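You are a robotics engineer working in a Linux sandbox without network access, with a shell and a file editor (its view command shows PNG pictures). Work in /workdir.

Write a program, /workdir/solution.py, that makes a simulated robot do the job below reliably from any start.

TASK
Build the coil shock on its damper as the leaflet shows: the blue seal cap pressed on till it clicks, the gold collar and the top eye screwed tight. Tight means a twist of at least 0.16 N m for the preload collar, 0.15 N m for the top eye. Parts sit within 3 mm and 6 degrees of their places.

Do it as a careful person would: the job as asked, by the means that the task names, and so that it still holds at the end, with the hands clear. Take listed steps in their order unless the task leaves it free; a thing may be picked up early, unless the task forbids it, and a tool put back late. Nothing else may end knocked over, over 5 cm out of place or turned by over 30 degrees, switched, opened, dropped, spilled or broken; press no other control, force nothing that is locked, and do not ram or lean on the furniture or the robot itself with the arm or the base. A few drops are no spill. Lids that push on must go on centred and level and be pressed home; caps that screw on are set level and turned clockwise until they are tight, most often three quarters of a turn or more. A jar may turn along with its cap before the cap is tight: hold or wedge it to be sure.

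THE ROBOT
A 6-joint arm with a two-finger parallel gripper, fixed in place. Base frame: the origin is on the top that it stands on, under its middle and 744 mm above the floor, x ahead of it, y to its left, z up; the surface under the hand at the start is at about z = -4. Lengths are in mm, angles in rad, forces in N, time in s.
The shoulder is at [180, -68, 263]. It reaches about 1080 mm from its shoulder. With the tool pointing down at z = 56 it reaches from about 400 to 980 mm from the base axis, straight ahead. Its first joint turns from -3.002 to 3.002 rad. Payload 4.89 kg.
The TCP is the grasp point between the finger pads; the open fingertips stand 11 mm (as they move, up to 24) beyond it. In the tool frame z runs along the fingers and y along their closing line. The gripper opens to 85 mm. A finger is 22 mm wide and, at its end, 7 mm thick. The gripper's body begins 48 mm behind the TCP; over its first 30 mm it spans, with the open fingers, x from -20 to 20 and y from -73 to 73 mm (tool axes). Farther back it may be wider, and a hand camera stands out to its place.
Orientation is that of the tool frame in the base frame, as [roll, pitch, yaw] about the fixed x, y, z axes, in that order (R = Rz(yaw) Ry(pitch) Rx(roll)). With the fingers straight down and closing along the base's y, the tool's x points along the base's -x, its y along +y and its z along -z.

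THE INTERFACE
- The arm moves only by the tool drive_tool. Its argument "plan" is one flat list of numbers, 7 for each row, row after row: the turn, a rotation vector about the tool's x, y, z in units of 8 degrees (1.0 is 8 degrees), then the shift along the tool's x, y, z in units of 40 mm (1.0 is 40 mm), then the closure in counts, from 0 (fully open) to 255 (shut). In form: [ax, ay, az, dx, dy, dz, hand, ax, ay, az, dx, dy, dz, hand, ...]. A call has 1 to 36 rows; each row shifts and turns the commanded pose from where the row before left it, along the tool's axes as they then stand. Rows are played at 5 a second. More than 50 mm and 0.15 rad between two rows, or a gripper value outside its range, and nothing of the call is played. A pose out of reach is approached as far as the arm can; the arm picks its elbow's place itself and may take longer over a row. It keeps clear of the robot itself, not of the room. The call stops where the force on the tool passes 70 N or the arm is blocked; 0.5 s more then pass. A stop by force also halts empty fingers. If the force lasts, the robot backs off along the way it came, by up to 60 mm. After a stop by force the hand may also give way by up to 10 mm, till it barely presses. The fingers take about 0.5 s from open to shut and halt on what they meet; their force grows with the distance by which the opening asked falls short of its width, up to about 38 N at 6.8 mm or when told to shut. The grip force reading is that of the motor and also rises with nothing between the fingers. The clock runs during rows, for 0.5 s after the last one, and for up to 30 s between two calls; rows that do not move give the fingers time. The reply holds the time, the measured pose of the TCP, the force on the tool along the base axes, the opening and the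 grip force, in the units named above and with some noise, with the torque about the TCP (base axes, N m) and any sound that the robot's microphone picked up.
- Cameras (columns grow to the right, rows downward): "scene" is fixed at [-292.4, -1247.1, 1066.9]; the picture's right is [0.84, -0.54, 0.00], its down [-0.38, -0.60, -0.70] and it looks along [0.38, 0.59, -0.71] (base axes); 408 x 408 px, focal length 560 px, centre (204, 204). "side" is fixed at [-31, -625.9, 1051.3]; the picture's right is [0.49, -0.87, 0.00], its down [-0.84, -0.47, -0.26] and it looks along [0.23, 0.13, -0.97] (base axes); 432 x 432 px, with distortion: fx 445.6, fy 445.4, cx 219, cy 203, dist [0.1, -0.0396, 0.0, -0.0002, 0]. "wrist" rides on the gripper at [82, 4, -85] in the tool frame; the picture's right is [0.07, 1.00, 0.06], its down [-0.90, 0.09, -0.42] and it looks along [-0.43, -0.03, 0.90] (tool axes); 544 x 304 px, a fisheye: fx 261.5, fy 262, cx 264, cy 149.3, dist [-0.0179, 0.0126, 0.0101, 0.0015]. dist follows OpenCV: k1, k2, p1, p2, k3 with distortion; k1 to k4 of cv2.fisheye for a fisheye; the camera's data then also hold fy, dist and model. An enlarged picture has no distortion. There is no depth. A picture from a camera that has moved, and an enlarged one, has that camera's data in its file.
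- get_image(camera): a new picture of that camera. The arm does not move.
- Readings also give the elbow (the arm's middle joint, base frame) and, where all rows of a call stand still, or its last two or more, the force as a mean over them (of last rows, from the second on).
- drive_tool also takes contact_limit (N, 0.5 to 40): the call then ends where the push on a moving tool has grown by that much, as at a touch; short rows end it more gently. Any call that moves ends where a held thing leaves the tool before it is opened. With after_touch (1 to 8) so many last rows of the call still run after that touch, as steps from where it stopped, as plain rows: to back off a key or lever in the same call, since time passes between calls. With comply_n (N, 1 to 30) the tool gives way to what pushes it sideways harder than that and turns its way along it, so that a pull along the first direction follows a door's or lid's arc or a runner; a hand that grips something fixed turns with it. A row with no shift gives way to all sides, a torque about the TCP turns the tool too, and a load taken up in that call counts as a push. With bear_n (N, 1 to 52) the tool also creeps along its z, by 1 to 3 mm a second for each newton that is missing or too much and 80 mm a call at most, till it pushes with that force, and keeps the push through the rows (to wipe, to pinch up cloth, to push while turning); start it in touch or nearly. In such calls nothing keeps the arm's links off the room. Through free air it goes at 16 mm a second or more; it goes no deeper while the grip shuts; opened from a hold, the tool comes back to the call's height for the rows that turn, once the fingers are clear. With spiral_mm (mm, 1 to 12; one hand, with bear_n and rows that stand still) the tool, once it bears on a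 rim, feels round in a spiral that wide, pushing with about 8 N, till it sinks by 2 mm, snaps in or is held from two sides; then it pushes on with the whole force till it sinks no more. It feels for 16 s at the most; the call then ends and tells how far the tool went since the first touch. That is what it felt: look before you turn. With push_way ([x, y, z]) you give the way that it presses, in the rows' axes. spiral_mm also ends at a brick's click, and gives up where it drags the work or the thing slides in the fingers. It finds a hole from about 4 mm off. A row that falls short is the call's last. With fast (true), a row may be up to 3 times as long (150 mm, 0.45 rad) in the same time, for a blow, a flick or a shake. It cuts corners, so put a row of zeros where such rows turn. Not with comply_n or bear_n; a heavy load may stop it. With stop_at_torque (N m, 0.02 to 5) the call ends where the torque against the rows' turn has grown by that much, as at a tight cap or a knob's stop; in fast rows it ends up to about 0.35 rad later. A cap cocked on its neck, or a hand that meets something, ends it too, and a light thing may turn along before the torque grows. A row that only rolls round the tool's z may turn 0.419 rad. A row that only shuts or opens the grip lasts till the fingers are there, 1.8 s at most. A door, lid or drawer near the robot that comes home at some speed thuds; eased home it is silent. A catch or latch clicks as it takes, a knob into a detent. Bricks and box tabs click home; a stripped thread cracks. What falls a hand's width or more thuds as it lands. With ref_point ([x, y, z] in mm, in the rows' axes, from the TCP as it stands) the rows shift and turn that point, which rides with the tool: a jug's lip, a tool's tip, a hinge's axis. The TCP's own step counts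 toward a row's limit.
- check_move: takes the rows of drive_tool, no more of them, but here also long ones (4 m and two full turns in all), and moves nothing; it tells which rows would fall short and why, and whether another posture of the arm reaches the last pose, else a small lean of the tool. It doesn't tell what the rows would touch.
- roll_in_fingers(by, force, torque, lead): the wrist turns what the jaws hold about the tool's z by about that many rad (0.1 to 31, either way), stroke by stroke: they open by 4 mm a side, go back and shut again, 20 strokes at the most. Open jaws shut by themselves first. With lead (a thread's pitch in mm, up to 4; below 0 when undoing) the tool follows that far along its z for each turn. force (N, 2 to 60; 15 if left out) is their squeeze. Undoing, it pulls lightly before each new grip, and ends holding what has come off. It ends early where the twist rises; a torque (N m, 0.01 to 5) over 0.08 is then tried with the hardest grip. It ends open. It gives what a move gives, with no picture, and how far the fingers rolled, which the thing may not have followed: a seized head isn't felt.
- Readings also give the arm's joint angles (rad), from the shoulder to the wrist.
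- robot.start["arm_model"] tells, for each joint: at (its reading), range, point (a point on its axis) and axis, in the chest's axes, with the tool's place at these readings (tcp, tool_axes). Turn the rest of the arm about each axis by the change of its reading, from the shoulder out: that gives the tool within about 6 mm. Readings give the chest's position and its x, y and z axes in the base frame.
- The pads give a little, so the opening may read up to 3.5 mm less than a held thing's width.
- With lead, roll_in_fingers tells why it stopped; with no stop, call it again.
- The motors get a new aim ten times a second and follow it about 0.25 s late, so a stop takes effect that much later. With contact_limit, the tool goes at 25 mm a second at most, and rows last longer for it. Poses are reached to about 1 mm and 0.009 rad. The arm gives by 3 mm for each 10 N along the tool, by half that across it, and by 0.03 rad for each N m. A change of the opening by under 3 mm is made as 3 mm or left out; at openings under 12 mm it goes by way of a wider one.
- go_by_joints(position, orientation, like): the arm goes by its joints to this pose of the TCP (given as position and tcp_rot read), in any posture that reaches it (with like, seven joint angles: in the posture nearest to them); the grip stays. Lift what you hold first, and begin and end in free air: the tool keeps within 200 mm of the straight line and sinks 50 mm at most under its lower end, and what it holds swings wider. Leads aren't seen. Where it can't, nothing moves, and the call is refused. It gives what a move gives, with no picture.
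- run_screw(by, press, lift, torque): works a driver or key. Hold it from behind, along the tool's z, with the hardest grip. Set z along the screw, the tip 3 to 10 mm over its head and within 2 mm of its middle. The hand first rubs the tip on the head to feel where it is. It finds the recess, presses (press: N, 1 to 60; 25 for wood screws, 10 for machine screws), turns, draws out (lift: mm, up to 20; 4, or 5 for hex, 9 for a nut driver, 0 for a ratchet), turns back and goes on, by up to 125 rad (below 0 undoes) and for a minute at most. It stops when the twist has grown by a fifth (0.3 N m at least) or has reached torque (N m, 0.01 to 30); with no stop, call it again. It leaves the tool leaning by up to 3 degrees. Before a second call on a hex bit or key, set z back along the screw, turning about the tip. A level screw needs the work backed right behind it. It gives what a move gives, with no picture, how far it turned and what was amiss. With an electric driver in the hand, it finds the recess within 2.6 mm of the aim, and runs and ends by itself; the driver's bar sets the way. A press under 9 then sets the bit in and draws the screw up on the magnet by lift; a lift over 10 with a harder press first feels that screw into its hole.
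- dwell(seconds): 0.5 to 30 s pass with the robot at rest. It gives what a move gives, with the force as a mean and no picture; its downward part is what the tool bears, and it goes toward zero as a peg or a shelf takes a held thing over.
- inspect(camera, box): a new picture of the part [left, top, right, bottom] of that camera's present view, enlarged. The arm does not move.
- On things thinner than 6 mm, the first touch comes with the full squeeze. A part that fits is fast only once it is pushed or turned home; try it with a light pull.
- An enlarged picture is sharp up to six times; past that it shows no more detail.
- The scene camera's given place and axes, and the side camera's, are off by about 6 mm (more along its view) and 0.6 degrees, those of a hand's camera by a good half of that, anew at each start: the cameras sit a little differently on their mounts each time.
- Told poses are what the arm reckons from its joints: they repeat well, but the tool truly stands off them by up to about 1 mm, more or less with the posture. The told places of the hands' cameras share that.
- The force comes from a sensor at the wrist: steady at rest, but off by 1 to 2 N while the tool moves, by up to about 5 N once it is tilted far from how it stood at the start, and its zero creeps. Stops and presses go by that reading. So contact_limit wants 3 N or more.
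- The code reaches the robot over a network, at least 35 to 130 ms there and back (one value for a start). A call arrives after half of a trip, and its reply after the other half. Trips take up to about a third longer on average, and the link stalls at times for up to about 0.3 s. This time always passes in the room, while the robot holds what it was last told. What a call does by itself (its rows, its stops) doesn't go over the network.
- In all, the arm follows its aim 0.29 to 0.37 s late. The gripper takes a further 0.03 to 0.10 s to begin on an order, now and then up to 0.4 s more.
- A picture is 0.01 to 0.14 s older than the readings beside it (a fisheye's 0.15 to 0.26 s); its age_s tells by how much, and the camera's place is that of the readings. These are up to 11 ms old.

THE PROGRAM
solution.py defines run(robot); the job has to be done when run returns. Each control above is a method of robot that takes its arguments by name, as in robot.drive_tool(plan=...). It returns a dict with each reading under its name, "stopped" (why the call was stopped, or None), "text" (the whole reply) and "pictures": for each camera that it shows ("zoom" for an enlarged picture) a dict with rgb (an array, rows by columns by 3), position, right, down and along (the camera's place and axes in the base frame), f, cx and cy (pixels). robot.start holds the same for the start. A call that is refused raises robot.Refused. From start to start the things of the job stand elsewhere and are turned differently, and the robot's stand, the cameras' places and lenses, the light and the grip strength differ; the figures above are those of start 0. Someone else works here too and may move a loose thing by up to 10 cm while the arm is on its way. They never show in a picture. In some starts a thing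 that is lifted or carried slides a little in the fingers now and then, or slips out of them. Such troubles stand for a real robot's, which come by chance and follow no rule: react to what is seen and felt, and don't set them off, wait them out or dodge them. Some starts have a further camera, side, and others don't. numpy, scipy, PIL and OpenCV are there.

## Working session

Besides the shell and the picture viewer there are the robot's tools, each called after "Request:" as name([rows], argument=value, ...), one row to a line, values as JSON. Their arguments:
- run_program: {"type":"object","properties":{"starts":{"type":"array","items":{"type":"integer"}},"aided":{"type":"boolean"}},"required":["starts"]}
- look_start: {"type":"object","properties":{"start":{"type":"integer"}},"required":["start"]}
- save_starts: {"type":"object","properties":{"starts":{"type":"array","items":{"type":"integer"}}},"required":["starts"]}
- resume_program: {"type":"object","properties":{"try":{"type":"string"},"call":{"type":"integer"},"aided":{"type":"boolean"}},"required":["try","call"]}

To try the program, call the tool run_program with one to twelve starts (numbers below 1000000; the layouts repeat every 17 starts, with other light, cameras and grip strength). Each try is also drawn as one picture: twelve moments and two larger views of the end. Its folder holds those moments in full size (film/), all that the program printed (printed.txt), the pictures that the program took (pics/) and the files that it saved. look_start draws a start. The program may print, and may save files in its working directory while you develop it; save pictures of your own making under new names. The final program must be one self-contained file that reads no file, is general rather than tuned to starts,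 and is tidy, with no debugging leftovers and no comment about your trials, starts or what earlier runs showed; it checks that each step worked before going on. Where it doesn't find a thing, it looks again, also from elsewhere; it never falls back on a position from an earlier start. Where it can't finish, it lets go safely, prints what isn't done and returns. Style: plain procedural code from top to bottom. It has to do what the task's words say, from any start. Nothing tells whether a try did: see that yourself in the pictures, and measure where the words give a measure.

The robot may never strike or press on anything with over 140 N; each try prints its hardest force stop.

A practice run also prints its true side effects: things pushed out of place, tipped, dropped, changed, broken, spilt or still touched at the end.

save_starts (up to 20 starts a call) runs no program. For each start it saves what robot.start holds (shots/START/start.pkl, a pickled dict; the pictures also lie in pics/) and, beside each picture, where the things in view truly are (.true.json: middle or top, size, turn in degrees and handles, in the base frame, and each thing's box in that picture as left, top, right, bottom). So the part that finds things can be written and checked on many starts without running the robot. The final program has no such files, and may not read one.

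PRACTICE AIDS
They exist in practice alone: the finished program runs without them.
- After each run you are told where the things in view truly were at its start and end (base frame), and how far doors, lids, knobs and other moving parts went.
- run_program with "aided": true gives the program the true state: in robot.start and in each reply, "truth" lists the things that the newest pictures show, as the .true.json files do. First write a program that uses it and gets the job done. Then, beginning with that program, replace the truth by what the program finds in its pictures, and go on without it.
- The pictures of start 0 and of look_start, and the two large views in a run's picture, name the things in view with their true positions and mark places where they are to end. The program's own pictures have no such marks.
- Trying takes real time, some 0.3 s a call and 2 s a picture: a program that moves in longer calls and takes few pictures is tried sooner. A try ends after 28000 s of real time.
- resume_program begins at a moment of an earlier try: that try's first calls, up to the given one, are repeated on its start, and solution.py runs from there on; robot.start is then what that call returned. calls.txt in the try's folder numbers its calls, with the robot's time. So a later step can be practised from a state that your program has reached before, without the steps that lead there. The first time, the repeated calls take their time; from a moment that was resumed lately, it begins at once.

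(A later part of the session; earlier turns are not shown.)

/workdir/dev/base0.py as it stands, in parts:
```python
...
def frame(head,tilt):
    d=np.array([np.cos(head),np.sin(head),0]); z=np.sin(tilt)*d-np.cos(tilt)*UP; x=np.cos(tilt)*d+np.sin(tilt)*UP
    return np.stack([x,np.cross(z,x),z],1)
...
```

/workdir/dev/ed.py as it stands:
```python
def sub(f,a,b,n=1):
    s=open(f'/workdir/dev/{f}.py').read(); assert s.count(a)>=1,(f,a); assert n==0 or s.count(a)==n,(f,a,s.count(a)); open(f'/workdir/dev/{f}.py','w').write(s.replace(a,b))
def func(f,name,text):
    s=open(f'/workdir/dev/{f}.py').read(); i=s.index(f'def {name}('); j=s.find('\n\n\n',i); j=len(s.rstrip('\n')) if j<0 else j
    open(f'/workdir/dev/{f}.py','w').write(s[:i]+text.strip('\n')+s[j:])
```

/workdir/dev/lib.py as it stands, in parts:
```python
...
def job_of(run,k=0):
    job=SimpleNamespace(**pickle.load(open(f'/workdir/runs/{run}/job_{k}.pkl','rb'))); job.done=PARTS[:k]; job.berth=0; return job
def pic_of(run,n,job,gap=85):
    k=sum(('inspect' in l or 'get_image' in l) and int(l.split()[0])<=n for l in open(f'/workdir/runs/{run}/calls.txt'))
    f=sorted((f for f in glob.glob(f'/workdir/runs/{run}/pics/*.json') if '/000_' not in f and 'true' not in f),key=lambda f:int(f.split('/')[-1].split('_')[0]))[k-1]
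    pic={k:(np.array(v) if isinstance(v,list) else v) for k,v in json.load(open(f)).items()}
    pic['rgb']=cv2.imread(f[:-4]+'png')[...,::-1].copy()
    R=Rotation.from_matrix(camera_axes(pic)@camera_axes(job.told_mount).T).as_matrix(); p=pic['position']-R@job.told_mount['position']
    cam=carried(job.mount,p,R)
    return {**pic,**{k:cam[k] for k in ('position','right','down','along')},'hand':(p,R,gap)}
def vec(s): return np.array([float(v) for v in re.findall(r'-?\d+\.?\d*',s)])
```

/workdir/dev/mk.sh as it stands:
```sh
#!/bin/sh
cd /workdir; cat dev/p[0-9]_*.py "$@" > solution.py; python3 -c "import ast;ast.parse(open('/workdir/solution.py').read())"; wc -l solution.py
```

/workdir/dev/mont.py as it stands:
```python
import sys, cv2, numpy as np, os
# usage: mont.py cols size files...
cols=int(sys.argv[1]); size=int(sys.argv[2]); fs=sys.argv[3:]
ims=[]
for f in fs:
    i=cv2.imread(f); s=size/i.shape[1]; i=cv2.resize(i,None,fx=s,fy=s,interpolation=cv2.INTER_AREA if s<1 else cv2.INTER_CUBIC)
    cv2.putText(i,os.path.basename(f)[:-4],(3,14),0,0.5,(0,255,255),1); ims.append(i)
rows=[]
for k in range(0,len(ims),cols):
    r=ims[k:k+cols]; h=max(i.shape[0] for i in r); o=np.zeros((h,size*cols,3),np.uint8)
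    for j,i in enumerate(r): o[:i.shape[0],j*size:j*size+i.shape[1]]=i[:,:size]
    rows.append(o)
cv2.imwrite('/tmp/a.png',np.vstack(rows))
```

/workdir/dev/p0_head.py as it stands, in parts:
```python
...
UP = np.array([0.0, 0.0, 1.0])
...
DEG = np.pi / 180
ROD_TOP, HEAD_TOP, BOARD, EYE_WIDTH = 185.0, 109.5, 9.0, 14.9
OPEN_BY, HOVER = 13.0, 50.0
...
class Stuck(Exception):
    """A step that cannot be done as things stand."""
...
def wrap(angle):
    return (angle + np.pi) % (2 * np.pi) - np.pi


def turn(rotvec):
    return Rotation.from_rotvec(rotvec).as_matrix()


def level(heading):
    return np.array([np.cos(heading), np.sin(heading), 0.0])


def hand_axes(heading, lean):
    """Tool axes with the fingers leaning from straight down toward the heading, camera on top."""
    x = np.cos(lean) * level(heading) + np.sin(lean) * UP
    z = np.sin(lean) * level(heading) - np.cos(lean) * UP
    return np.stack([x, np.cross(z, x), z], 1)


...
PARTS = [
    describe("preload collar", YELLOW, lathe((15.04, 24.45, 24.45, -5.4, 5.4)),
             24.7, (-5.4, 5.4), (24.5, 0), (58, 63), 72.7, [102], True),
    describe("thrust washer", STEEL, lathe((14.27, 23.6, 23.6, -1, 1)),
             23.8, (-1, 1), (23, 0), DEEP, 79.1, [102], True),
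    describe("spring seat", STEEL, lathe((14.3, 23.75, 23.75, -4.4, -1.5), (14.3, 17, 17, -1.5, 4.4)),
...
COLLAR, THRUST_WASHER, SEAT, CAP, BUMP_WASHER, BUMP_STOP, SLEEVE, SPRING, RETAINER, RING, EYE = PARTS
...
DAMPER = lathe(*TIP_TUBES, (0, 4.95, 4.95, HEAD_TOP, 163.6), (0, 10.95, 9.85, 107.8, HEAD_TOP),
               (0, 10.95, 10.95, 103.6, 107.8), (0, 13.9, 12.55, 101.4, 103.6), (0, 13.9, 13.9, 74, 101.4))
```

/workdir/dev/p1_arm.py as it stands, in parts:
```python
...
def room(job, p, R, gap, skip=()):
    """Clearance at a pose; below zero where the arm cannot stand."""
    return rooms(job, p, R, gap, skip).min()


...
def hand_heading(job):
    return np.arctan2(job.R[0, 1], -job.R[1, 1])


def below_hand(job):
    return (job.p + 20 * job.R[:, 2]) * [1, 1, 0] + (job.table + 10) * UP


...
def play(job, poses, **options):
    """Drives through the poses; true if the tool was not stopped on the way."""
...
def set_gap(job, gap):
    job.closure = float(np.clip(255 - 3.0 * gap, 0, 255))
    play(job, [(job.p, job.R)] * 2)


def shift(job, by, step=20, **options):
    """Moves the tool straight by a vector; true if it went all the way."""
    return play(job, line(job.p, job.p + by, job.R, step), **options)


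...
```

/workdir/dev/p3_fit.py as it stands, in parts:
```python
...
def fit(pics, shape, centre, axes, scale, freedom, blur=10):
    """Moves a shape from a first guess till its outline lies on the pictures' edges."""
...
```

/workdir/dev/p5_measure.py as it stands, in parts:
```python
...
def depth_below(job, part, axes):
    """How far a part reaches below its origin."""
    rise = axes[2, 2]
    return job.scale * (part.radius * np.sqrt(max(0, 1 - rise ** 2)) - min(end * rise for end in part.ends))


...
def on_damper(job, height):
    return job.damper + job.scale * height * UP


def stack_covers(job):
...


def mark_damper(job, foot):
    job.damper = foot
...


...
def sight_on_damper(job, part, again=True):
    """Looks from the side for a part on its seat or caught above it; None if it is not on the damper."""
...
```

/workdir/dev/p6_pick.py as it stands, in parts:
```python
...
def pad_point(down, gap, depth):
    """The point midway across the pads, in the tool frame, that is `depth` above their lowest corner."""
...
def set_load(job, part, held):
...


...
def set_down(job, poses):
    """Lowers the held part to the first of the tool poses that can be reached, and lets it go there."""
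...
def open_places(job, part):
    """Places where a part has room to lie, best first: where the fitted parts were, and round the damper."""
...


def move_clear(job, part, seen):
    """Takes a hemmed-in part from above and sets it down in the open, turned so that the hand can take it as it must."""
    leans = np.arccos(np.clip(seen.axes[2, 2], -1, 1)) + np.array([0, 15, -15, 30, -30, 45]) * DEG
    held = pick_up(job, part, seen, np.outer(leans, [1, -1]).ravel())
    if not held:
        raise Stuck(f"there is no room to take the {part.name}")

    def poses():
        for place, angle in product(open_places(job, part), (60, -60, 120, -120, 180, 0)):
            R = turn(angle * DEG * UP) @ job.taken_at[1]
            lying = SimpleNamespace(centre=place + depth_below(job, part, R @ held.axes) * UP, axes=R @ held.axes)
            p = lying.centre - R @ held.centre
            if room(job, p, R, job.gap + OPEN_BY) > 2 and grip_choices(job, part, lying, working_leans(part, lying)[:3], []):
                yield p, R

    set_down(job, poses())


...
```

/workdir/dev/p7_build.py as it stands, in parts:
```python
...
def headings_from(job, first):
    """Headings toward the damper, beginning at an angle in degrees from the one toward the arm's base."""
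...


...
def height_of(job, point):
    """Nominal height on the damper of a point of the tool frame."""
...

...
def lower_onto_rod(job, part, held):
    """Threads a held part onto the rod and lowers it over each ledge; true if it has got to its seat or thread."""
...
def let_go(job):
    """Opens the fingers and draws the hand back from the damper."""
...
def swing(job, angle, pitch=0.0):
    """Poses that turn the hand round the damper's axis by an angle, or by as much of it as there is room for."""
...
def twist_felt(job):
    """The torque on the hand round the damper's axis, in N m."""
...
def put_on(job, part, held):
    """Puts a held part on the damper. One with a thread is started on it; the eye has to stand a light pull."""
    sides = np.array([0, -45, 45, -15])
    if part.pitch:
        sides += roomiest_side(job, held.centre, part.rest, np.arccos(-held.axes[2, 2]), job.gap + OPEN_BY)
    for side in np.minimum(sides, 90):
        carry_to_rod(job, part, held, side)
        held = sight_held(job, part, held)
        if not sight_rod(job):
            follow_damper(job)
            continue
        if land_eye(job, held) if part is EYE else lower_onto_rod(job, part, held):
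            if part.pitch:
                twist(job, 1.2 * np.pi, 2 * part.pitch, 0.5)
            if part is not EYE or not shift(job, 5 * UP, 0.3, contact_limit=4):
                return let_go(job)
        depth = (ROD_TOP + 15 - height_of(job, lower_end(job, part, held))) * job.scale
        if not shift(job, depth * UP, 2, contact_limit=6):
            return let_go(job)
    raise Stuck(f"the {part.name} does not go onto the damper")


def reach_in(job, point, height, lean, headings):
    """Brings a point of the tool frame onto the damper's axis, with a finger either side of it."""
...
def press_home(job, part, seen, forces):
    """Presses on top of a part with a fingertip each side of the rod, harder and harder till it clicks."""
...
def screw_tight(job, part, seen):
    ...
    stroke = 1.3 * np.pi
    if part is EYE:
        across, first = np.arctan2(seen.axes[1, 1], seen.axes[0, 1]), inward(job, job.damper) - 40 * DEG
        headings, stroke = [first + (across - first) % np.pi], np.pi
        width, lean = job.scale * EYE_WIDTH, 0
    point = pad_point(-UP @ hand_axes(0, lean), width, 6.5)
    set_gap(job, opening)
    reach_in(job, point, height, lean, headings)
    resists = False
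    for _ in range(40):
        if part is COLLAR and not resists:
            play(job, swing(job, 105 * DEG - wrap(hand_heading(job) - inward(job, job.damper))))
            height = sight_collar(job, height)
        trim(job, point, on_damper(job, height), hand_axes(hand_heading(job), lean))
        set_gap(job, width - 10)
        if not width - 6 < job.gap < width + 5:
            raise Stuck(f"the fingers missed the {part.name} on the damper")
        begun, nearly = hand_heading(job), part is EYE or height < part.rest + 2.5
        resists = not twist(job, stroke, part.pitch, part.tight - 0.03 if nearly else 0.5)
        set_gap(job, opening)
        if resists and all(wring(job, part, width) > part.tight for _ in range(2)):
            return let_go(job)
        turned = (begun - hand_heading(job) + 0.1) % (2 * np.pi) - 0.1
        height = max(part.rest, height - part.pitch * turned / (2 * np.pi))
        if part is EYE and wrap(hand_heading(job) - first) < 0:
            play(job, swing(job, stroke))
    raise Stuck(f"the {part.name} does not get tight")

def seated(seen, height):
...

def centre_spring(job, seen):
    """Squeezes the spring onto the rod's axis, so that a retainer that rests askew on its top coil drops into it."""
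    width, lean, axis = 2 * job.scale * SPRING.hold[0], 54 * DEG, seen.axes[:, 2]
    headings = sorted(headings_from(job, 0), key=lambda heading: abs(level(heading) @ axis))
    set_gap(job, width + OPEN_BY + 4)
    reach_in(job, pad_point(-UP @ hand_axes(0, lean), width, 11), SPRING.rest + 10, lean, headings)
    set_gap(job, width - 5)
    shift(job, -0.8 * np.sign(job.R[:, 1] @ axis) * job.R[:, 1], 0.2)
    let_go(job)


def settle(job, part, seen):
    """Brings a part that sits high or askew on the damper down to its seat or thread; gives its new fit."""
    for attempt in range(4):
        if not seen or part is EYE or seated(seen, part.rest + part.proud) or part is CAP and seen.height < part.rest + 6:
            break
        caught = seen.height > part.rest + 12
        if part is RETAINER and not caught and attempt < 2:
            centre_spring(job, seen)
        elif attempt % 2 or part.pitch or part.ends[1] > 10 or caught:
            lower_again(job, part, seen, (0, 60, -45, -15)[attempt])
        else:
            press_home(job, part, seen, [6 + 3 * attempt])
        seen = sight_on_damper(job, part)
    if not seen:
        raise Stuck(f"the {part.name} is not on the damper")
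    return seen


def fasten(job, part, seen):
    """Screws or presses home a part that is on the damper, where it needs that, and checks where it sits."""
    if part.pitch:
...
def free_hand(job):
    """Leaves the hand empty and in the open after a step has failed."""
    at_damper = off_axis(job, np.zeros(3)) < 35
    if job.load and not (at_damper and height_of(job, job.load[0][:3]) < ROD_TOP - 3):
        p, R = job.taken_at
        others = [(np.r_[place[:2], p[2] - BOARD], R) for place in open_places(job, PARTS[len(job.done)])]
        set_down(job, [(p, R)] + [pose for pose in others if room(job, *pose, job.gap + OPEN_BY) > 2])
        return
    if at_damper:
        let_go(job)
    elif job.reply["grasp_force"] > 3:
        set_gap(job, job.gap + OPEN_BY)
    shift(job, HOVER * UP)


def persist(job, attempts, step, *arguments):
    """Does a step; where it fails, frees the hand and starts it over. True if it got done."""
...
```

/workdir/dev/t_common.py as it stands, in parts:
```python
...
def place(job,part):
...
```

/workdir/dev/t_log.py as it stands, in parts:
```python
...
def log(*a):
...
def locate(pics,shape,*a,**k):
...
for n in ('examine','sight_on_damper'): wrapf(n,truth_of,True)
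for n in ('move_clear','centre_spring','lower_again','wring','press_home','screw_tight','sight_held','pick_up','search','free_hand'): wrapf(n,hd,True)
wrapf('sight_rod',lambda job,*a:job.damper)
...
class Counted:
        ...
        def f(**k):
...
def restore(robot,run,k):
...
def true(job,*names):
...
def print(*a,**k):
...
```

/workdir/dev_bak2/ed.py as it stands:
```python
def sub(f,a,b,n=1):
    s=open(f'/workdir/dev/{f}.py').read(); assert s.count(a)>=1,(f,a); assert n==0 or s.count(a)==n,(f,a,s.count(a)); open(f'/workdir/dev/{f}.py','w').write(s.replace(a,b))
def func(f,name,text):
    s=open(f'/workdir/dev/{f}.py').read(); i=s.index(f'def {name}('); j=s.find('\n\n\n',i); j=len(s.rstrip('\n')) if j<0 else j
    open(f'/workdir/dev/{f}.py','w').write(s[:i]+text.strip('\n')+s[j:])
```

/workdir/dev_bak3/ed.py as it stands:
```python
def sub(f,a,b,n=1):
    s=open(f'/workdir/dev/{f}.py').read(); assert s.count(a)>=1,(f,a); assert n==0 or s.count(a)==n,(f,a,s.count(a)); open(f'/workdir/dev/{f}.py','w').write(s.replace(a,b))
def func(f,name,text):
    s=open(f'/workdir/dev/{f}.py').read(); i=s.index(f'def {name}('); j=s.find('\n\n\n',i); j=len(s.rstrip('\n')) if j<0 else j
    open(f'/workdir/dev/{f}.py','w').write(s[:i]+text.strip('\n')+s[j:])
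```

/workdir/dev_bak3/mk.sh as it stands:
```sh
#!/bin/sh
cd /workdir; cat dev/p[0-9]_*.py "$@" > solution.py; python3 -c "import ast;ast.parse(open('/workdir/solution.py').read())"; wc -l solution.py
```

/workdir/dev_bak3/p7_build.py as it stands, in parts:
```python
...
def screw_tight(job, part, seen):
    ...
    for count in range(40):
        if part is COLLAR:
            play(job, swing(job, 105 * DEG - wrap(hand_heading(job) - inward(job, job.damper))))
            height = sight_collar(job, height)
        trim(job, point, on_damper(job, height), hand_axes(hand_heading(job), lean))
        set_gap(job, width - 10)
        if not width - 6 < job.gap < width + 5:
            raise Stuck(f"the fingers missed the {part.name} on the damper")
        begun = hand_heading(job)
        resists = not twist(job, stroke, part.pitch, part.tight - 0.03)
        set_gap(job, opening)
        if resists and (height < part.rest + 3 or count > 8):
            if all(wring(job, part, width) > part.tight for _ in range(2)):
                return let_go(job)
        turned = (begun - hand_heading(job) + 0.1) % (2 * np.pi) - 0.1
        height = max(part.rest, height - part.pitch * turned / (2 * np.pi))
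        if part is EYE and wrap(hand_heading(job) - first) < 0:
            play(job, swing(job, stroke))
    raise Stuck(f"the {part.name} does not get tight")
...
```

```bash
cd /workdir; cat dev/stats.py | head -30; python3 dev/stats.py 03; grep "} sight_on_damper" runs/036_start80/log.txt | tail -n +4 | awk '{print $2,$(NF-9),$(NF-8),$(NF-6),$(NF-5),$(NF-4),$NF}' | tr '\n' ';'; python3 dev/mont.py 3 420 runs/036_start80/f{081,087,106,111,117,124}.jpg
```

```text
import glob,re,sys,numpy as np
exec(open('/workdir/dev/lib.py').read())
L={};H={};S={}
for f in sorted(sum([glob.glob(f'/workdir/runs/{p}*/log.txt') for p in sys.argv[1:]],[])):
    k=None
    for l in open(f):
        m=re.search(r'INSTALL (\d+)',l)
        if m: k=int(m[1])
        m=re.search(r'lower_onto_rod -> True landed (\S+)',l)
        if m: L.setdefault(k,[]).append(float(m[1]))
        m=re.search(r'} sight_on_damper.*score=(\S+) height=(\S+)',l)
        if m and k is not None: H.setdefault(k,[]).append(float(m[2])-PARTS[k].rest); S.setdefault(k,[]).append(float(m[1]))
for k in range(11):
    print(PARTS[k].name,'landed',' '.join(f'{v:.1f}' for v in sorted(L.get(k,[]))))
    print('   seen',' '.join(f'{v:.1f}' for v in sorted(H.get(k,[]))),'| score',np.percentile(S.get(k,[0]),[0,25,50]))
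preload collar landed -3.5 -2.9 -2.7 -2.6 -2.6 -2.6 -2.5 -2.5 -2.4 -2.3 -2.3 -2.2 -2.2 -2.1 -2.0 -1.9 -1.9 -1.7 -1.7 -1.5 -1.4 -1.3 -1.2 -1.2 -1.0 -1.0 -0.9 -0.9 -0.9 -0.8 -0.8 -0.7 -0.7 -0.5 -0.5 -0.3 -0.3 -0.3 -0.3 -0.3 -0.2 0.6 0.7 0.7 1.0 1.3 3.3
   seen -2.2 -1.1 -1.1 -0.9 -0.9 -0.9 -0.5 -0.5 -0.5 -0.5 -0.5 -0.4 -0.4 -0.3 -0.3 -0.3 -0.2 -0.2 -0.2 -0.2 -0.1 -0.1 -0.1 -0.1 0.1 0.1 0.1 0.2 0.2 0.2 0.2 0.2 0.2 0.2 0.4 0.5 0.5 0.5 0.5 0.5 0.6 0.7 0.7 0.7 0.8 0.9 1.3 1.3 1.7 2.9 3.6 3.9 3.9 4.0 4.0 4.1 4.1 4.1 4.1 4.1 4.3 4.3 4.3 4.4 4.4 4.5 4.5 4.5 4.6 4.7 4.7 4.7 4.8 4.8 4.9 5.0 5.1 5.3 5.4 5.5 5.5 5.5 5.7 5.7 5.9 6.0 6.0 6.2 6.2 6.3 6.4 6.4 6.4 6.4 6.7 6.7 7.1 | score [0.6  0.69 0.71]
thrust washer landed -0.1 0.5 0.6 0.8 0.9 0.9 1.0 1.2 1.2 1.2 1.3 1.4 1.4 1.5 1.5 1.5 1.5 1.6 1.7 1.8 1.8 1.9 2.0 2.1 2.1 2.1 2.1 2.1 2.4 2.6 2.6 2.6 2.7 2.7 2.7 2.7 2.9 2.9 3.1 3.2 3.2 3.2 3.2 3.3 3.3 4.1 4.2
   seen -1.5 -1.2 -1.2 -1.1 -1.1 -1.0 -1.0 -0.9 -0.9 -0.9 -0.8 -0.8 -0.7 -0.7 -0.7 -0.7 -0.5 -0.5 -0.5 -0.5 -0.5 -0.4 -0.4 -0.3 -0.3 -0.3 -0.3 -0.2 -0.2 -0.2 -0.2 -0.2 -0.1 -0.1 -0.1 -0.1 -0.1 -0.0 -0.0 0.0 0.0 0.0 0.1 0.2 0.2 0.5 0.6 | score [0.67 0.77 0.79]
spring seat landed -1.8 -1.7 -1.7 -1.6 -1.5 -1.3 -1.2 -1.2 -1.1 -1.0 -1.0 -0.9 -0.8 -0.7 -0.7 -0.6 -0.5 -0.4 -0.4 -0.3 -0.3 -0.1 -0.1 -0.1 -0.0 -0.0 -0.0 0.1 0.2 0.2 0.4 0.4 0.4 0.5 0.5 0.5 0.6 0.7 0.7 0.8 0.9 1.0 1.5 2.3 3.6
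   seen -8.3 -1.2 -1.0 -0.9 -0.9 -0.8 -0.7 -0.6 -0.5 -0.5 -0.5 -0.5 -0.5 -0.4 -0.4 -0.3 -0.3 -0.2 -0.2 -0.2 -0.2 -0.2 -0.2 -0.1 -0.1 -0.1 -0.1 -0.1 -0.0 -0.0 0.0 0.0 0.0 0.1 0.1 0.2 0.2 0.2 0.2 0.2 0.3 0.3 0.3 0.4 0.6 0.7 0.8 9.7 10.4 10.7 11.4 11.4 11.4 11.5 11.5 11.5 11.6 11.7 11.8 11.9 11.9 11.9 11.9 12.2 13.0 14.7 14.7 18.0 18.0 | score [0.55 0.63 0.8 ]
seal cap landed -3.1 -3.1 -2.8 -2.7 -2.7 -2.6 -2.3 -2.2 -2.0 -1.9 -1.9 -1.8 -1.7 -1.7 -1.5 -1.4 -1.4 -1.4 -1.3 -1.3 -1.2 -1.1 -1.1 -0.9 -0.9 -0.7 -0.4 -0.2 -0.1 -0.1 -0.0 0.1 1.1 1.1 1.3 1.4 1.8 1.8 2.0 2.1 2.2 2.3 2.4 2.6 4.0 4.0
   seen -0.3 -0.3 -0.3 -0.1 -0.1 -0.1 -0.1 -0.0 -0.0 0.1 0.1 0.1 0.1 0.1 0.1 0.1 0.2 0.2 0.2 0.2 0.2 0.2 0.2 0.2 0.3 0.3 0.3 0.3 0.3 0.3 0.4 0.5 0.5 0.5 0.6 0.6 0.6 0.6 0.7 0.7 0.7 0.7 0.7 0.7 0.7 0.8 0.8 0.8 0.8 0.8 0.9 0.9 0.9 1.0 1.0 1.0 1.0 1.0 1.1 1.1 1.1 1.2 1.2 1.2 1.2 1.2 1.2 1.2 1.3 1.3 1.3 1.3 1.4 1.4 1.4 1.4 1.5 1.5 1.5 1.5 1.5 1.6 1.6 1.7 1.7 1.7 1.7 1.8 1.9 2.0 2.2 2.5 | score [0.72 0.77 0.79]
bump washer landed 0.4 0.6 0.9 1.2 1.4 1.4 1.7 1.8 1.8 1.9 2.0 2.0 2.0 2.1 2.1 2.2 2.2 2.3 2.3 2.4 2.4 2.5 2.5 2.6 2.7 2.7 2.7 2.9 2.9 2.9 3.0 3.1 3.2 3.2 3.3 3.5 3.5 3.5 3.6 3.7 3.7 3.8 3.8 4.0 4.2 4.3
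   seen -0.3 -0.3 -0.3 -0.1 -0.1 -0.1 -0.1 -0.0 -0.0 0.0 0.1 0.1 0.1 0.2 0.2 0.2 0.2 0.2 0.2 0.3 0.3 0.3 0.3 0.3 0.4 0.5 0.5 0.5 0.5 0.5 0.6 0.6 0.6 0.6 0.6 0.7 0.7 0.7 0.7 0.7 0.9 0.9 0.9 1.2 1.2 1.3 | score [0.7  0.8  0.82]
bump stop landed -1.8 -0.8 -0.7 -0.7 -0.5 -0.4 -0.3 -0.2 -0.2 -0.2 -0.2 -0.2 -0.2 -0.1 -0.0 0.1 0.2 0.3 0.3 0.3 0.4 0.5 0.5 0.6 0.7 0.8 0.8 0.9 1.1 1.1 1.2 1.2 1.2 1.2 1.3 1.3 1.3 1.5 1.6 1.6 1.7 1.7 1.7 2.9 3.0 3.6
   seen -1.0 -0.5 -0.3 -0.2 -0.1 -0.1 -0.1 -0.1 0.0 0.0 0.1 0.2 0.2 0.2 0.2 0.2 0.3 0.3 0.4 0.4 0.4 0.4 0.4 0.4 0.5 0.5 0.5 0.5 0.5 0.6 0.6 0.6 0.6 0.6 0.7 0.7 0.7 0.7 0.7 0.7 0.8 0.8 0.8 0.9 1.0 1.2 | score [0.65 0.7  0.71]
dust sleeve landed -1.2 -1.1 -0.5 -0.5 -0.4 -0.4 -0.4 -0.4 -0.3 -0.2 -0.2 -0.1 -0.1 -0.1 0.0 -0.0 0.1 0.1 0.1 0.1 0.1 0.1 0.2 0.3 0.3 0.3 0.3 0.3 0.4 0.5 0.5 0.5 0.5 0.5 0.6 0.7 0.8 0.8 0.8 0.9 1.0 1.1 1.1 1.2 1.7 2.0
   seen -0.7 -0.6 -0.3 -0.3 -0.3 -0.2 -0.2 -0.1 -0.1 -0.1 -0.1 -0.1 -0.1 -0.0 -0.0 -0.0 -0.0 0.0 0.0 0.0 0.1 0.1 0.1 0.2 0.2 0.2 0.2 0.2 0.2 0.2 0.2 0.3 0.3 0.4 0.4 0.4 0.4 0.4 0.5 0.5 0.5 0.5 0.6 0.6 0.6 0.7 | score [0.84 0.88 0.89]
coil spring landed -2.0 -1.5 -1.4 -1.3 -1.2 -1.1 -0.9 -0.9 -0.8 -0.7 -0.6 -0.6 -0.6 -0.5 -0.5 -0.5 -0.3 -0.3 -0.3 -0.3 -0.2 -0.2 -0.1 -0.1 -0.0 0.0 0.1 0.2 0.2 0.2 0.3 0.3 0.3 0.5 0.6 0.7 0.7 0.9 1.1 1.7 1.8 2.1 2.2 2.2 2.7 3.7
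   seen -0.7 -0.6 -0.5 -0.4 -0.3 -0.2 -0.2 -0.2 -0.2 -0.2 -0.2 -0.1 -0.1 -0.1 -0.0 -0.0 0.0 0.0 0.0 0.1 0.1 0.1 0.1 0.2 0.2 0.2 0.2 0.2 0.2 0.2 0.2 0.2 0.3 0.3 0.4 0.4 0.4 0.4 0.4 0.5 0.5 0.5 0.7 0.7 1.9 5.5 | score [0.68 0.76 0.78]
spring retainer landed -0.6 -0.4 -0.2 0.1 0.1 0.1 0.1 0.1 0.2 0.4 0.4 0.4 0.4 0.4 0.5 0.6 0.6 0.6 0.7 0.7 0.7 0.9 1.0 1.1 1.1 1.2 1.3 1.3 1.4 1.4 1.4 1.6 1.6 2.1 2.2 2.2 2.2 2.3 2.3 2.5 2.8 2.8 3.1 3.2 3.4 3.8 3.9 4.3 4.5
   seen -0.3 -0.2 -0.0 -0.0 0.0 0.0 0.1 0.1 0.2 0.2 0.2 0.3 0.3 0.3 0.3 0.3 0.3 0.3 0.3 0.3 0.4 0.4 0.4 0.4 0.4 0.5 0.5 0.5 0.5 0.5 0.7 0.7 0.7 0.7 0.7 0.7 0.7 0.8 0.8 0.8 0.9 0.9 1.3 1.4 1.5 2.0 2.2 2.4 2.4 2.4 2.4 2.4 2.5 2.5 2.6 2.7 2.8 2.8 2.9 2.9 2.9 3.1 3.2 3.3 4.3 | score [0.46 0.84 0.87]
rebound ring landed -1.1 -0.8 -0.8 -0.7 -0.4 -0.4 -0.2 -0.1 -0.1 0.0 -0.0 0.1 0.2 0.2 0.2 0.3 0.3 0.3 0.4 0.4 0.4 0.4 0.5 0.5 0.5 0.6 0.6 0.6 0.6 0.7 0.7 0.8 0.9 0.9 0.9 1.0 1.1 1.1 1.2 1.2 1.5 1.5 1.9 4.1 4.4
   seen -0.4 -0.2 -0.2 -0.1 -0.1 -0.1 -0.1 -0.0 0.0 0.1 0.1 0.2 0.2 0.2 0.3 0.3 0.3 0.3 0.3 0.3 0.4 0.4 0.4 0.4 0.5 0.5 0.5 0.5 0.6 0.6 0.7 0.7 0.7 0.8 0.9 0.9 0.9 0.9 1.0 1.0 1.1 1.1 1.5 2.1 4.9 5.1 5.1 5.1 5.1 5.2 5.2 5.3 5.5 | score [0.45 0.57 0.61]
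top eye landed -0.9 -0.4 -0.4 -0.3 -0.3 -0.2 -0.0 -0.0 0.2 0.3 0.5 0.6 0.6 0.9 1.6 1.6 2.7 2.7 2.8 2.9 3.0 3.1 3.9 4.0
   seen -0.5 -0.3 -0.3 -0.3 -0.2 -0.2 -0.2 -0.2 -0.1 -0.1 0.1 0.1 0.2 0.2 0.2 0.2 0.2 0.3 0.3 0.4 0.5 0.5 0.5 0.5 0.5 0.5 0.6 0.6 0.6 0.6 0.6 0.6 0.6 0.7 0.7 0.7 0.7 0.8 0.8 0.9 1.0 1.2 3.5 3.7 3.8 3.9 3.9 4.0 4.1 4.1 4.2 4.2 4.3 4.3 4.4 4.4 4.4 4.4 4.5 4.6 4.6 4.7 4.8 4.8 4.9 5.0 5.1 5.1 5.2 5.2 5.3 5.3 5.4 5.4 5.7 5.7 5.7 5.8 5.8 6.2 6.3 6.5 6.6 | score [0.7  0.73 0.74]
#498 height=76.22 f081> [309.0, -463.0, 103.0] 35;#531 height=102.53 f087> [305.0, -465.0, 101.0] 17;#561 height=102.48 f093> [305.0, -465.0, 101.0] 17;#624 height=99.22 f106> [313.0, -459.0, 103.0] 35;#624 height=99.22 f106> [313.0, -459.0, 103.0] 35;#653 height=94.24 f111> [309.0, -458.0, 103.0] 35;#686 height=96.04 f117> [309.0, -459.0, 102.0] 26;#716 height=94.88 f124> [309.0, -459.0, 102.0] 26;#748 height=97.45 f129> [309.0, -459.0, 101.0] 26;#778 height=96.29 f135> [309.0, -459.0, 101.0] 27;#808 height=96.38 f141> [309.0, -459.0, 101.0] 27;#839 height=96.16 f147> [309.0, -459.0, 101.0] 27;#867 height=96.44 f153> [309.0, -459.0, 101.0] 27;#898 height=95.92 f159> [309.0, -459.0, 101.0] 27;#926 height=96.06 f165> [309.0, -459.0, 101.0] 27;#953 height=95.93 f171> [309.0, -459.0, 101.0] 27;#984 height=96.72 f177> [309.0, -459.0, 101.0] 26;#1011 height=96.04 f183> [309.0, -459.0, 101.0] 27;#1043 height=95.16 f190> [309.0, -459.0, 101.0] 26;#1070 height=96.41 f195> [309.0, -459.0, 101.0] 27;#1103 height=96.01 f201> [309.0, -459.0, 101.0] 27;#1130 height=95.88 f207> [309.0, -459.0, 101.0] 27;#1159 height=96.36 f213> [309.0, -459.0, 101.0] 27;
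```

View /tmp/a.png

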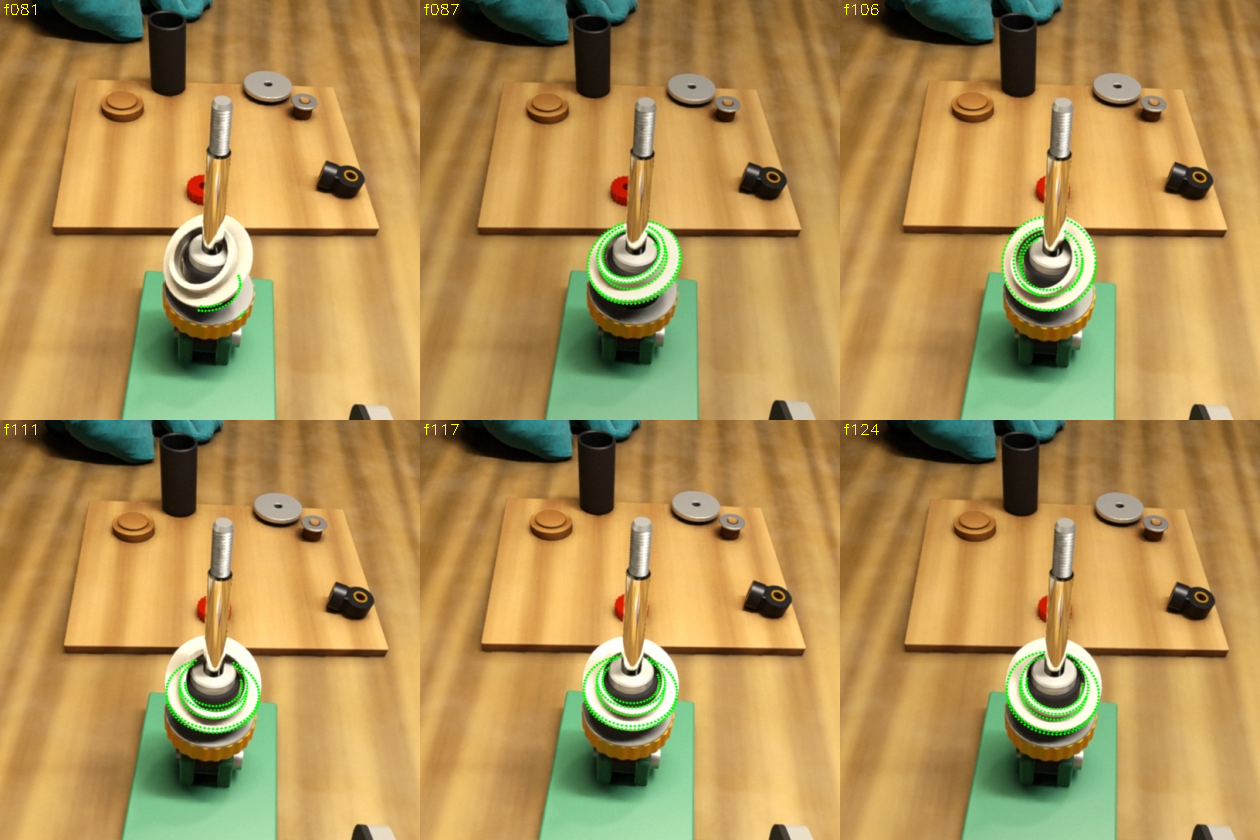

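```bash
cd /workdir; grep -l "sight_on_damper.*height=17[78]" runs/03*/log.txt; cat > /tmp/e4.py <<'EOF'
exec(open('/workdir/dev/ed.py').read())
func('p5_measure','fit_on_damper','''
def fit_on_damper(job, part, pic, heights):
    """The fit of a part round the damper's axis, level or askew, near one of the heights; None if it is not there."""
    def best_of(guesses, reach, freedom):
        found = locate([pic], part.shape, guesses, job.scale, reach, freedom, keep=4 + len(guesses) // 40)
        found.height = (found.centre - job.damper)[2] / job.scale
        found.score *= found.height > part.rest - 3
        return found

    pic["covers"] = [(DAMPER, job.damper)] + stack_covers(job)
    spins = np.arange(12 if part in (SPRING, EYE) else 1) * np.pi / (12 if part is EYE else 6)
    found = best_of([(on_damper(job, height), turn(spin * UP)) for height in heights for spin in spins],
                    0, [0.1, 0.1, 2, 0.002, 0.002, 0.1, 0])
    doubt = found.score < 0.5 or found.height > part.rest + part.proud + 2
    ups, slants = ((-4, 0, 4, 8), (6, 14, 24, 34)) if doubt else ((0,), (6, 14))
    tilts = [turn(a * DEG * level(k * np.pi / 4)) for a in (slants if part.ends[1] < 10 else (3, 9)) for k in range(8)]
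    askew = best_of([(found.centre + up * UP, tilt @ found.axes) for up in ups for tilt in tilts],
                    3 * doubt, [0.2 + doubt, 0.2 + doubt, 2, 0.1, 0.1, 0.1, 0])
    if askew.score > max(found.score + 0.08, 0.55):
        found = askew
    return found if found.score > 0.45 else None
''')
EOF
python3 /tmp/e4.py; cat > /tmp/t4.py <<'EOF'
exec(open('/workdir/dev/lib.py').read())
import time
run='036_start80'; L=open(f'/workdir/runs/{run}/log.txt').read().split('\n'); job=job_of(run,2); on=False; n=0
for l in L:
    if 'INSTALL 2' in l: on=True
    if on and ' sight_rod' in l and 'True' in l: mark_damper(job,vec(l.split('True')[1]))
    if on and '} sight_on_damper' in l:
        n+=1
        if n in(5,) or n>9: continue
        c=int(l.split('#')[1].split()[0]); print(l.split('TRUE')[1])
        calls=[int(x.split()[0]) for x in open(f'/workdir/runs/{run}/calls.txt') if 'inspect' in x and int(x.split()[0])<=c][-3:]
        for k,above in zip(calls,(12,12,105)):
            pic=pic_of(run,k,job); t=time.time(); f=fit_on_damper(job,SEAT,pic,SEAT.rest+np.arange(-1,above))
            print('   ',k,f and f'{f.centre} {f.axes[:,2]} tilt {np.arccos(f.axes[2,2])/DEG:.0f} score {f.score:.2f} ev {f.evidence:.0f}',f'{time.time()-t:.1f}s')
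EOF
python3 /tmp/t4.py
```

```text
runs/032_start37/log.txt
 [309.0, -463.0, 103.0] yaw -35.0 tilt 35
    485 None 1.4s
    489 None 1.3s
    498 None 1.6s
 [305.0, -465.0, 101.0] yaw -34.0 tilt 17
    518 None 1.4s
    522 None 1.4s
    531 [ 305.95 -464.13  102.94] [0.25 0.15 0.96] tilt 17 score 0.80 ev 91 1.8s
 [305.0, -465.0, 101.0] yaw -34.0 tilt 17
    548 None 1.4s
    552 None 1.3s
    561 [ 306.11 -464.32  102.78] [0.26 0.12 0.96] tilt 17 score 0.80 ev 93 1.7s
 [313.0, -459.0, 103.0] yaw -22.0 tilt 35
    611 None 1.3s
    615 None 1.4s
    624 [ 313.04 -457.14  105.14] [0.32 0.45 0.83] tilt 34 score 0.83 ev 104 1.7s
 [309.0, -458.0, 103.0] yaw -3.0 tilt 35
    640 None 1.3s
    644 None 1.4s
    653 [ 309.51 -456.18  104.89] [-0.13  0.57  0.81] tilt 36 score 0.84 ev 106 1.7s
 [309.0, -459.0, 102.0] yaw -6.0 tilt 26
    673 None 1.3s
    677 None 1.4s
    686 [ 309.97 -458.82  102.76] [-0.09  0.46  0.88] tilt 28 score 0.82 ev 97 1.8s
 [309.0, -459.0, 102.0] yaw -6.0 tilt 26
    703 None 1.4s
    707 None 1.3s
    716 [ 309.98 -458.78  102.56] [-0.1   0.45  0.89] tilt 28 score 0.81 ev 93 1.7s
 [309.0, -459.0, 101.0] yaw -8.0 tilt 26
    735 None 1.3s
    739 None 1.3s
    748 [ 310.08 -459.1   102.86] [-0.07  0.46  0.88] tilt 28 score 0.81 ev 95 1.7s
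```

```bash
cd /workdir; cat > /tmp/e5.py <<'EOF'
exec(open('/workdir/dev/ed.py').read())
sub('p6_pick','''def move_clear(job, part, seen):''','''def lay_aside(job, part, height, R, first=()):
    """Sets the held part down in an open place, or at one of the poses `first`, with the tool at a height."""
    poses = [(np.r_[place[:2], height], R) for place in open_places(job, part)]
    set_down(job, [*first, *(pose for pose in poses if room(job, *pose, job.gap + OPEN_BY) > 2)])
    job.places[part.name], job.maybe_on = below_hand(job), False


def move_clear(job, part, seen):''')
func('p7_build','lower_again','''
def grip_on_damper(job, part, height, radius, depth, headings):
    """Grips a part on the damper, with the pads reaching `depth` below a height; gives that point in the tool frame."""
    width, lean = 2 * job.scale * radius, max(part.leans[0], (32 if height > 140 else 50) * DEG)
    point = pad_point(-UP @ hand_axes(0, lean), width, depth)
    set_gap(job, width + OPEN_BY + 6)
    reach_in(job, point, height, lean, headings)
    set_gap(job, width - part.squeeze)
    if not width - 6 < job.gap < width + 3:
        raise Stuck(f"the fingers missed the {part.name} on the damper")
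    return point


def along_tilt(job, seen):
    """Headings toward the damper, first those most nearly along the way in which a part on it leans."""
    return sorted(headings_from(job, 0), key=lambda heading: -round(abs(level(heading) @ seen.axes[:, 2]), 2))


def take_off(job, part, seen):
    """Lifts a part that has caught high on the damper off the rod again, and lays it on the table."""
    grip_on_damper(job, part, seen.height + part.hold[1], part.radius - 0.3, 13, along_tilt(job, seen))
    held = SimpleNamespace(centre=(seen.centre - job.p) @ job.R * [1, 0, 1], axes=job.R.T @ seen.axes)
    set_load(job, part, held)
    under = job.R @ held.centre - depth_below(job, part, seen.axes) * UP
    for height in (height_of(job, under @ job.R) + 25, ROD_TOP + 30):
        if not shift(job, on_damper(job, height) - under - job.p, 2, contact_limit=8):
            raise Stuck(f"the {part.name} does not come off the damper")
    lay_aside(job, part, job.table - under[2], job.R)


def lower_again(job, part, seen, side):
    """Takes hold of a part that sits high on the damper, and lowers it to its seat."""
    depth = np.clip(part.ends[1] / 2, 3, 11)
    point = grip_on_damper(job, part, seen.height + part.hold[1], part.hold[0], depth, headings_from(job, side))
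    held = SimpleNamespace(centre=point - job.scale * part.hold[1] * UP @ job.R, axes=job.R.T)
    set_load(job, part, held)
    lower_onto_rod(job, part, held)
    let_go(job)
''')
func('p7_build','centre_spring','''
def centre_spring(job, seen):
    """Squeezes the spring onto the rod's axis, so that a retainer that rests askew on its top coil drops into it."""
    grip_on_damper(job, SPRING, SPRING.rest + 10, SPRING.hold[0], 11, along_tilt(job, seen)[::-1])
    shift(job, -0.8 * np.sign(job.R[:, 1] @ seen.axes[:, 2]) * job.R[:, 1], 0.2)
    let_go(job)
''')
func('p7_build','settle','''
def settle(job, part, seen):
    """Brings a part that sits high or askew on the damper down to its seat or thread; gives its new fit."""
    for attempt in range(4):
        if not seen or part is EYE or seated(seen, part.rest + part.proud) or part is CAP and seen.height < part.rest + 6:
            break
        if seen.height > part.rest + part.proud + 12:
            take_off(job, part, seen)
            raise Stuck(f"the {part.name} had caught on the damper")
        if part is RETAINER and attempt < 2:
            centre_spring(job, seen)
        elif attempt % 2 or part.pitch or part.ends[1] > 10:
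            lower_again(job, part, seen, (0, 60, -45, -15)[attempt])
        else:
            press_home(job, part, seen, [6 + 3 * attempt])
        seen = sight_on_damper(job, part)
    if not seen:
        raise Stuck(f"the {part.name} is not on the damper")
    return seen
''')
sub('p7_build','''        others = [(np.r_[place[:2], p[2] - BOARD], R) for place in open_places(job, PARTS[len(job.done)])]
        set_down(job, [(p, R)] + [pose for pose in others if room(job, *pose, job.gap + OPEN_BY) > 2])
        return
''','''        return lay_aside(job, PARTS[len(job.done)], p[2] - BOARD, R, [job.taken_at])
''')
func('p7_build','twist','''
def twist(job, angle, pitch, limit, idle):
    """Turns the gripped part clockwise; false if the torque grew by a limit on the way.

    The torque reading of a leaning hand drifts as it goes round. So that turns in short stretches, and after
    each the torque is compared with those in `idle`, which gathers (heading, torque) from stroke to stroke.
    """
    poses = swing(job, -angle, pitch)
    rows = 36 if job.R[2, 2] < -0.99 else int(limit / 0.08)
    for i in range(0, len(poses), rows):
        if not play(job, poses[i:i + rows], stop_at_torque=limit):
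            return False
        torque, heading = twist_felt(job), hand_heading(job)
        usual = [earlier for at, earlier in idle if abs(wrap(at - heading)) < 8 * DEG]
        idle.append((heading, torque))
        if usual and torque > np.median(usual) + 0.8 * limit:
            return False
    return True
''')
sub('p7_build','2 * part.pitch, 0.5)','2 * part.pitch, 0.5, [])')
sub('p7_build','    resists = False\n','    resists, idle = False, []\n')
sub('p7_build','''        begun, nearly = hand_heading(job), part is EYE or height < part.rest + 2.5
        resists = not twist(job, stroke, part.pitch, part.tight - 0.03 if nearly else 0.5)
''','''        begun = hand_heading(job)
        resists = not twist(job, stroke, part.pitch, part.tight - 0.03, idle)
''')
sub('t_log',"'move_clear','centre_spring',","'move_clear','take_off','centre_spring',")
EOF
python3 /tmp/e5.py; ls runs/036_start80/job_2*; cat > dev/t_a.py <<'EOF'
def run(robot):
    job=restore(robot,'036_start80','2_481'); job.maybe_on=True
    print(persist(job,4,install,SEAT)); print(true(job,'spring seat'))
EOF
dev/mk.sh dev/t_log.py dev/t_a.py
```

```text
runs/036_start80/job_2.pkl
runs/036_start80/job_2_1053.pkl
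runs/036_start80/job_2_1113.pkl
runs/036_start80/job_2_481.pkl
runs/036_start80/job_2_544.pkl
runs/036_start80/job_2_636.pkl
runs/036_start80/job_2_699.pkl
runs/036_start80/job_2_761.pkl
runs/036_start80/job_2_822.pkl
runs/036_start80/job_2_881.pkl
runs/036_start80/job_2_936.pkl
runs/036_start80/job_2_994.pkl
1828 solution.py
```

```bash
cd /workdir; ls; ls dev runs; wc -l dev/p*.py solution.py; cat dev/mk.sh; cat dev/t_a.py
```

```text
dev
dev_bak1
dev_bak2
dev_bak3
pics
runs
shots
solution.py
start0
dev:
L.sh
base0.py
ed.py
lib.py
m1.py
m2.py
m3.py
m4.py
m5.py
m6.py
mk.sh
mont.py
p0_head.py
p1_arm.py
p2_cam.py
p3_fit.py
p4_survey.py
p5_measure.py
p5_z_search.py
p6_pick.py
p7_build.py
stats.py
t_a.py
t_b.py
t_collect.py
t_common.py
t_fine.py
t_log.py
truth.py
v1.py
v10.py
v2.py
v3.py
v4.py
v5.py
v6.py
v7.py
v8.py
v9.py

runs:
002_start0
003_start0
004_start0
005_start0
007_start0
008_start0
008_start3
008_start4
008_start5
008_start6
008_start8
009_start0
010_start0
011_start0
012_start0
013_start0
014_start0
015_start0
016_start0
017_start0
018_start0
019_start0
020_start0
021_start0
022_start0
023_start0
024_start0
025_start19
025_start21
025_start22
025_start25
025_start27
025_start30
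025_start31
025_start32
026_start35
026_start36
026_start41
027_start41
028_start41
029_start41
030_start36
031_start41
032_start34
032_start37
032_start38
032_start39
032_start40
032_start42
032_start43
032_start44
032_start45
032_start47
032_start49
032_start50
033_start37
033_start39
033_start40
033_start44
033_start45
033_start46
033_start47
033_start48
033_start52
033_start53
033_start58
033_start66
034_start37
034_start44
034_start45
034_start48
034_start55
034_start59
034_start60
034_start67
034_start68
034_start69
034_start70
034_start71
036_start59
036_start67
036_start72
036_start73
036_start74
036_start75
036_start79
036_start80
036_start81
036_start82
036_start83
036_start85
   127 dev/p0_head.py
   267 dev/p1_arm.py
    95 dev/p2_cam.py
   167 dev/p3_fit.py
   110 dev/p4_survey.py
   220 dev/p5_measure.py
   122 dev/p5_z_search.py
   238 dev/p6_pick.py
   389 dev/p7_build.py
  1828 solution.py
  3563 total
#!/bin/sh
cd /workdir; cat dev/p[0-9]_*.py "$@" > solution.py; python3 -c "import ast;ast.parse(open('/workdir/solution.py').read())"; wc -l solution.py
def run(robot):
    job=restore(robot,'036_start80','2_481'); job.maybe_on=True
    print(persist(job,4,install,SEAT)); print(true(job,'spring seat'))
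```

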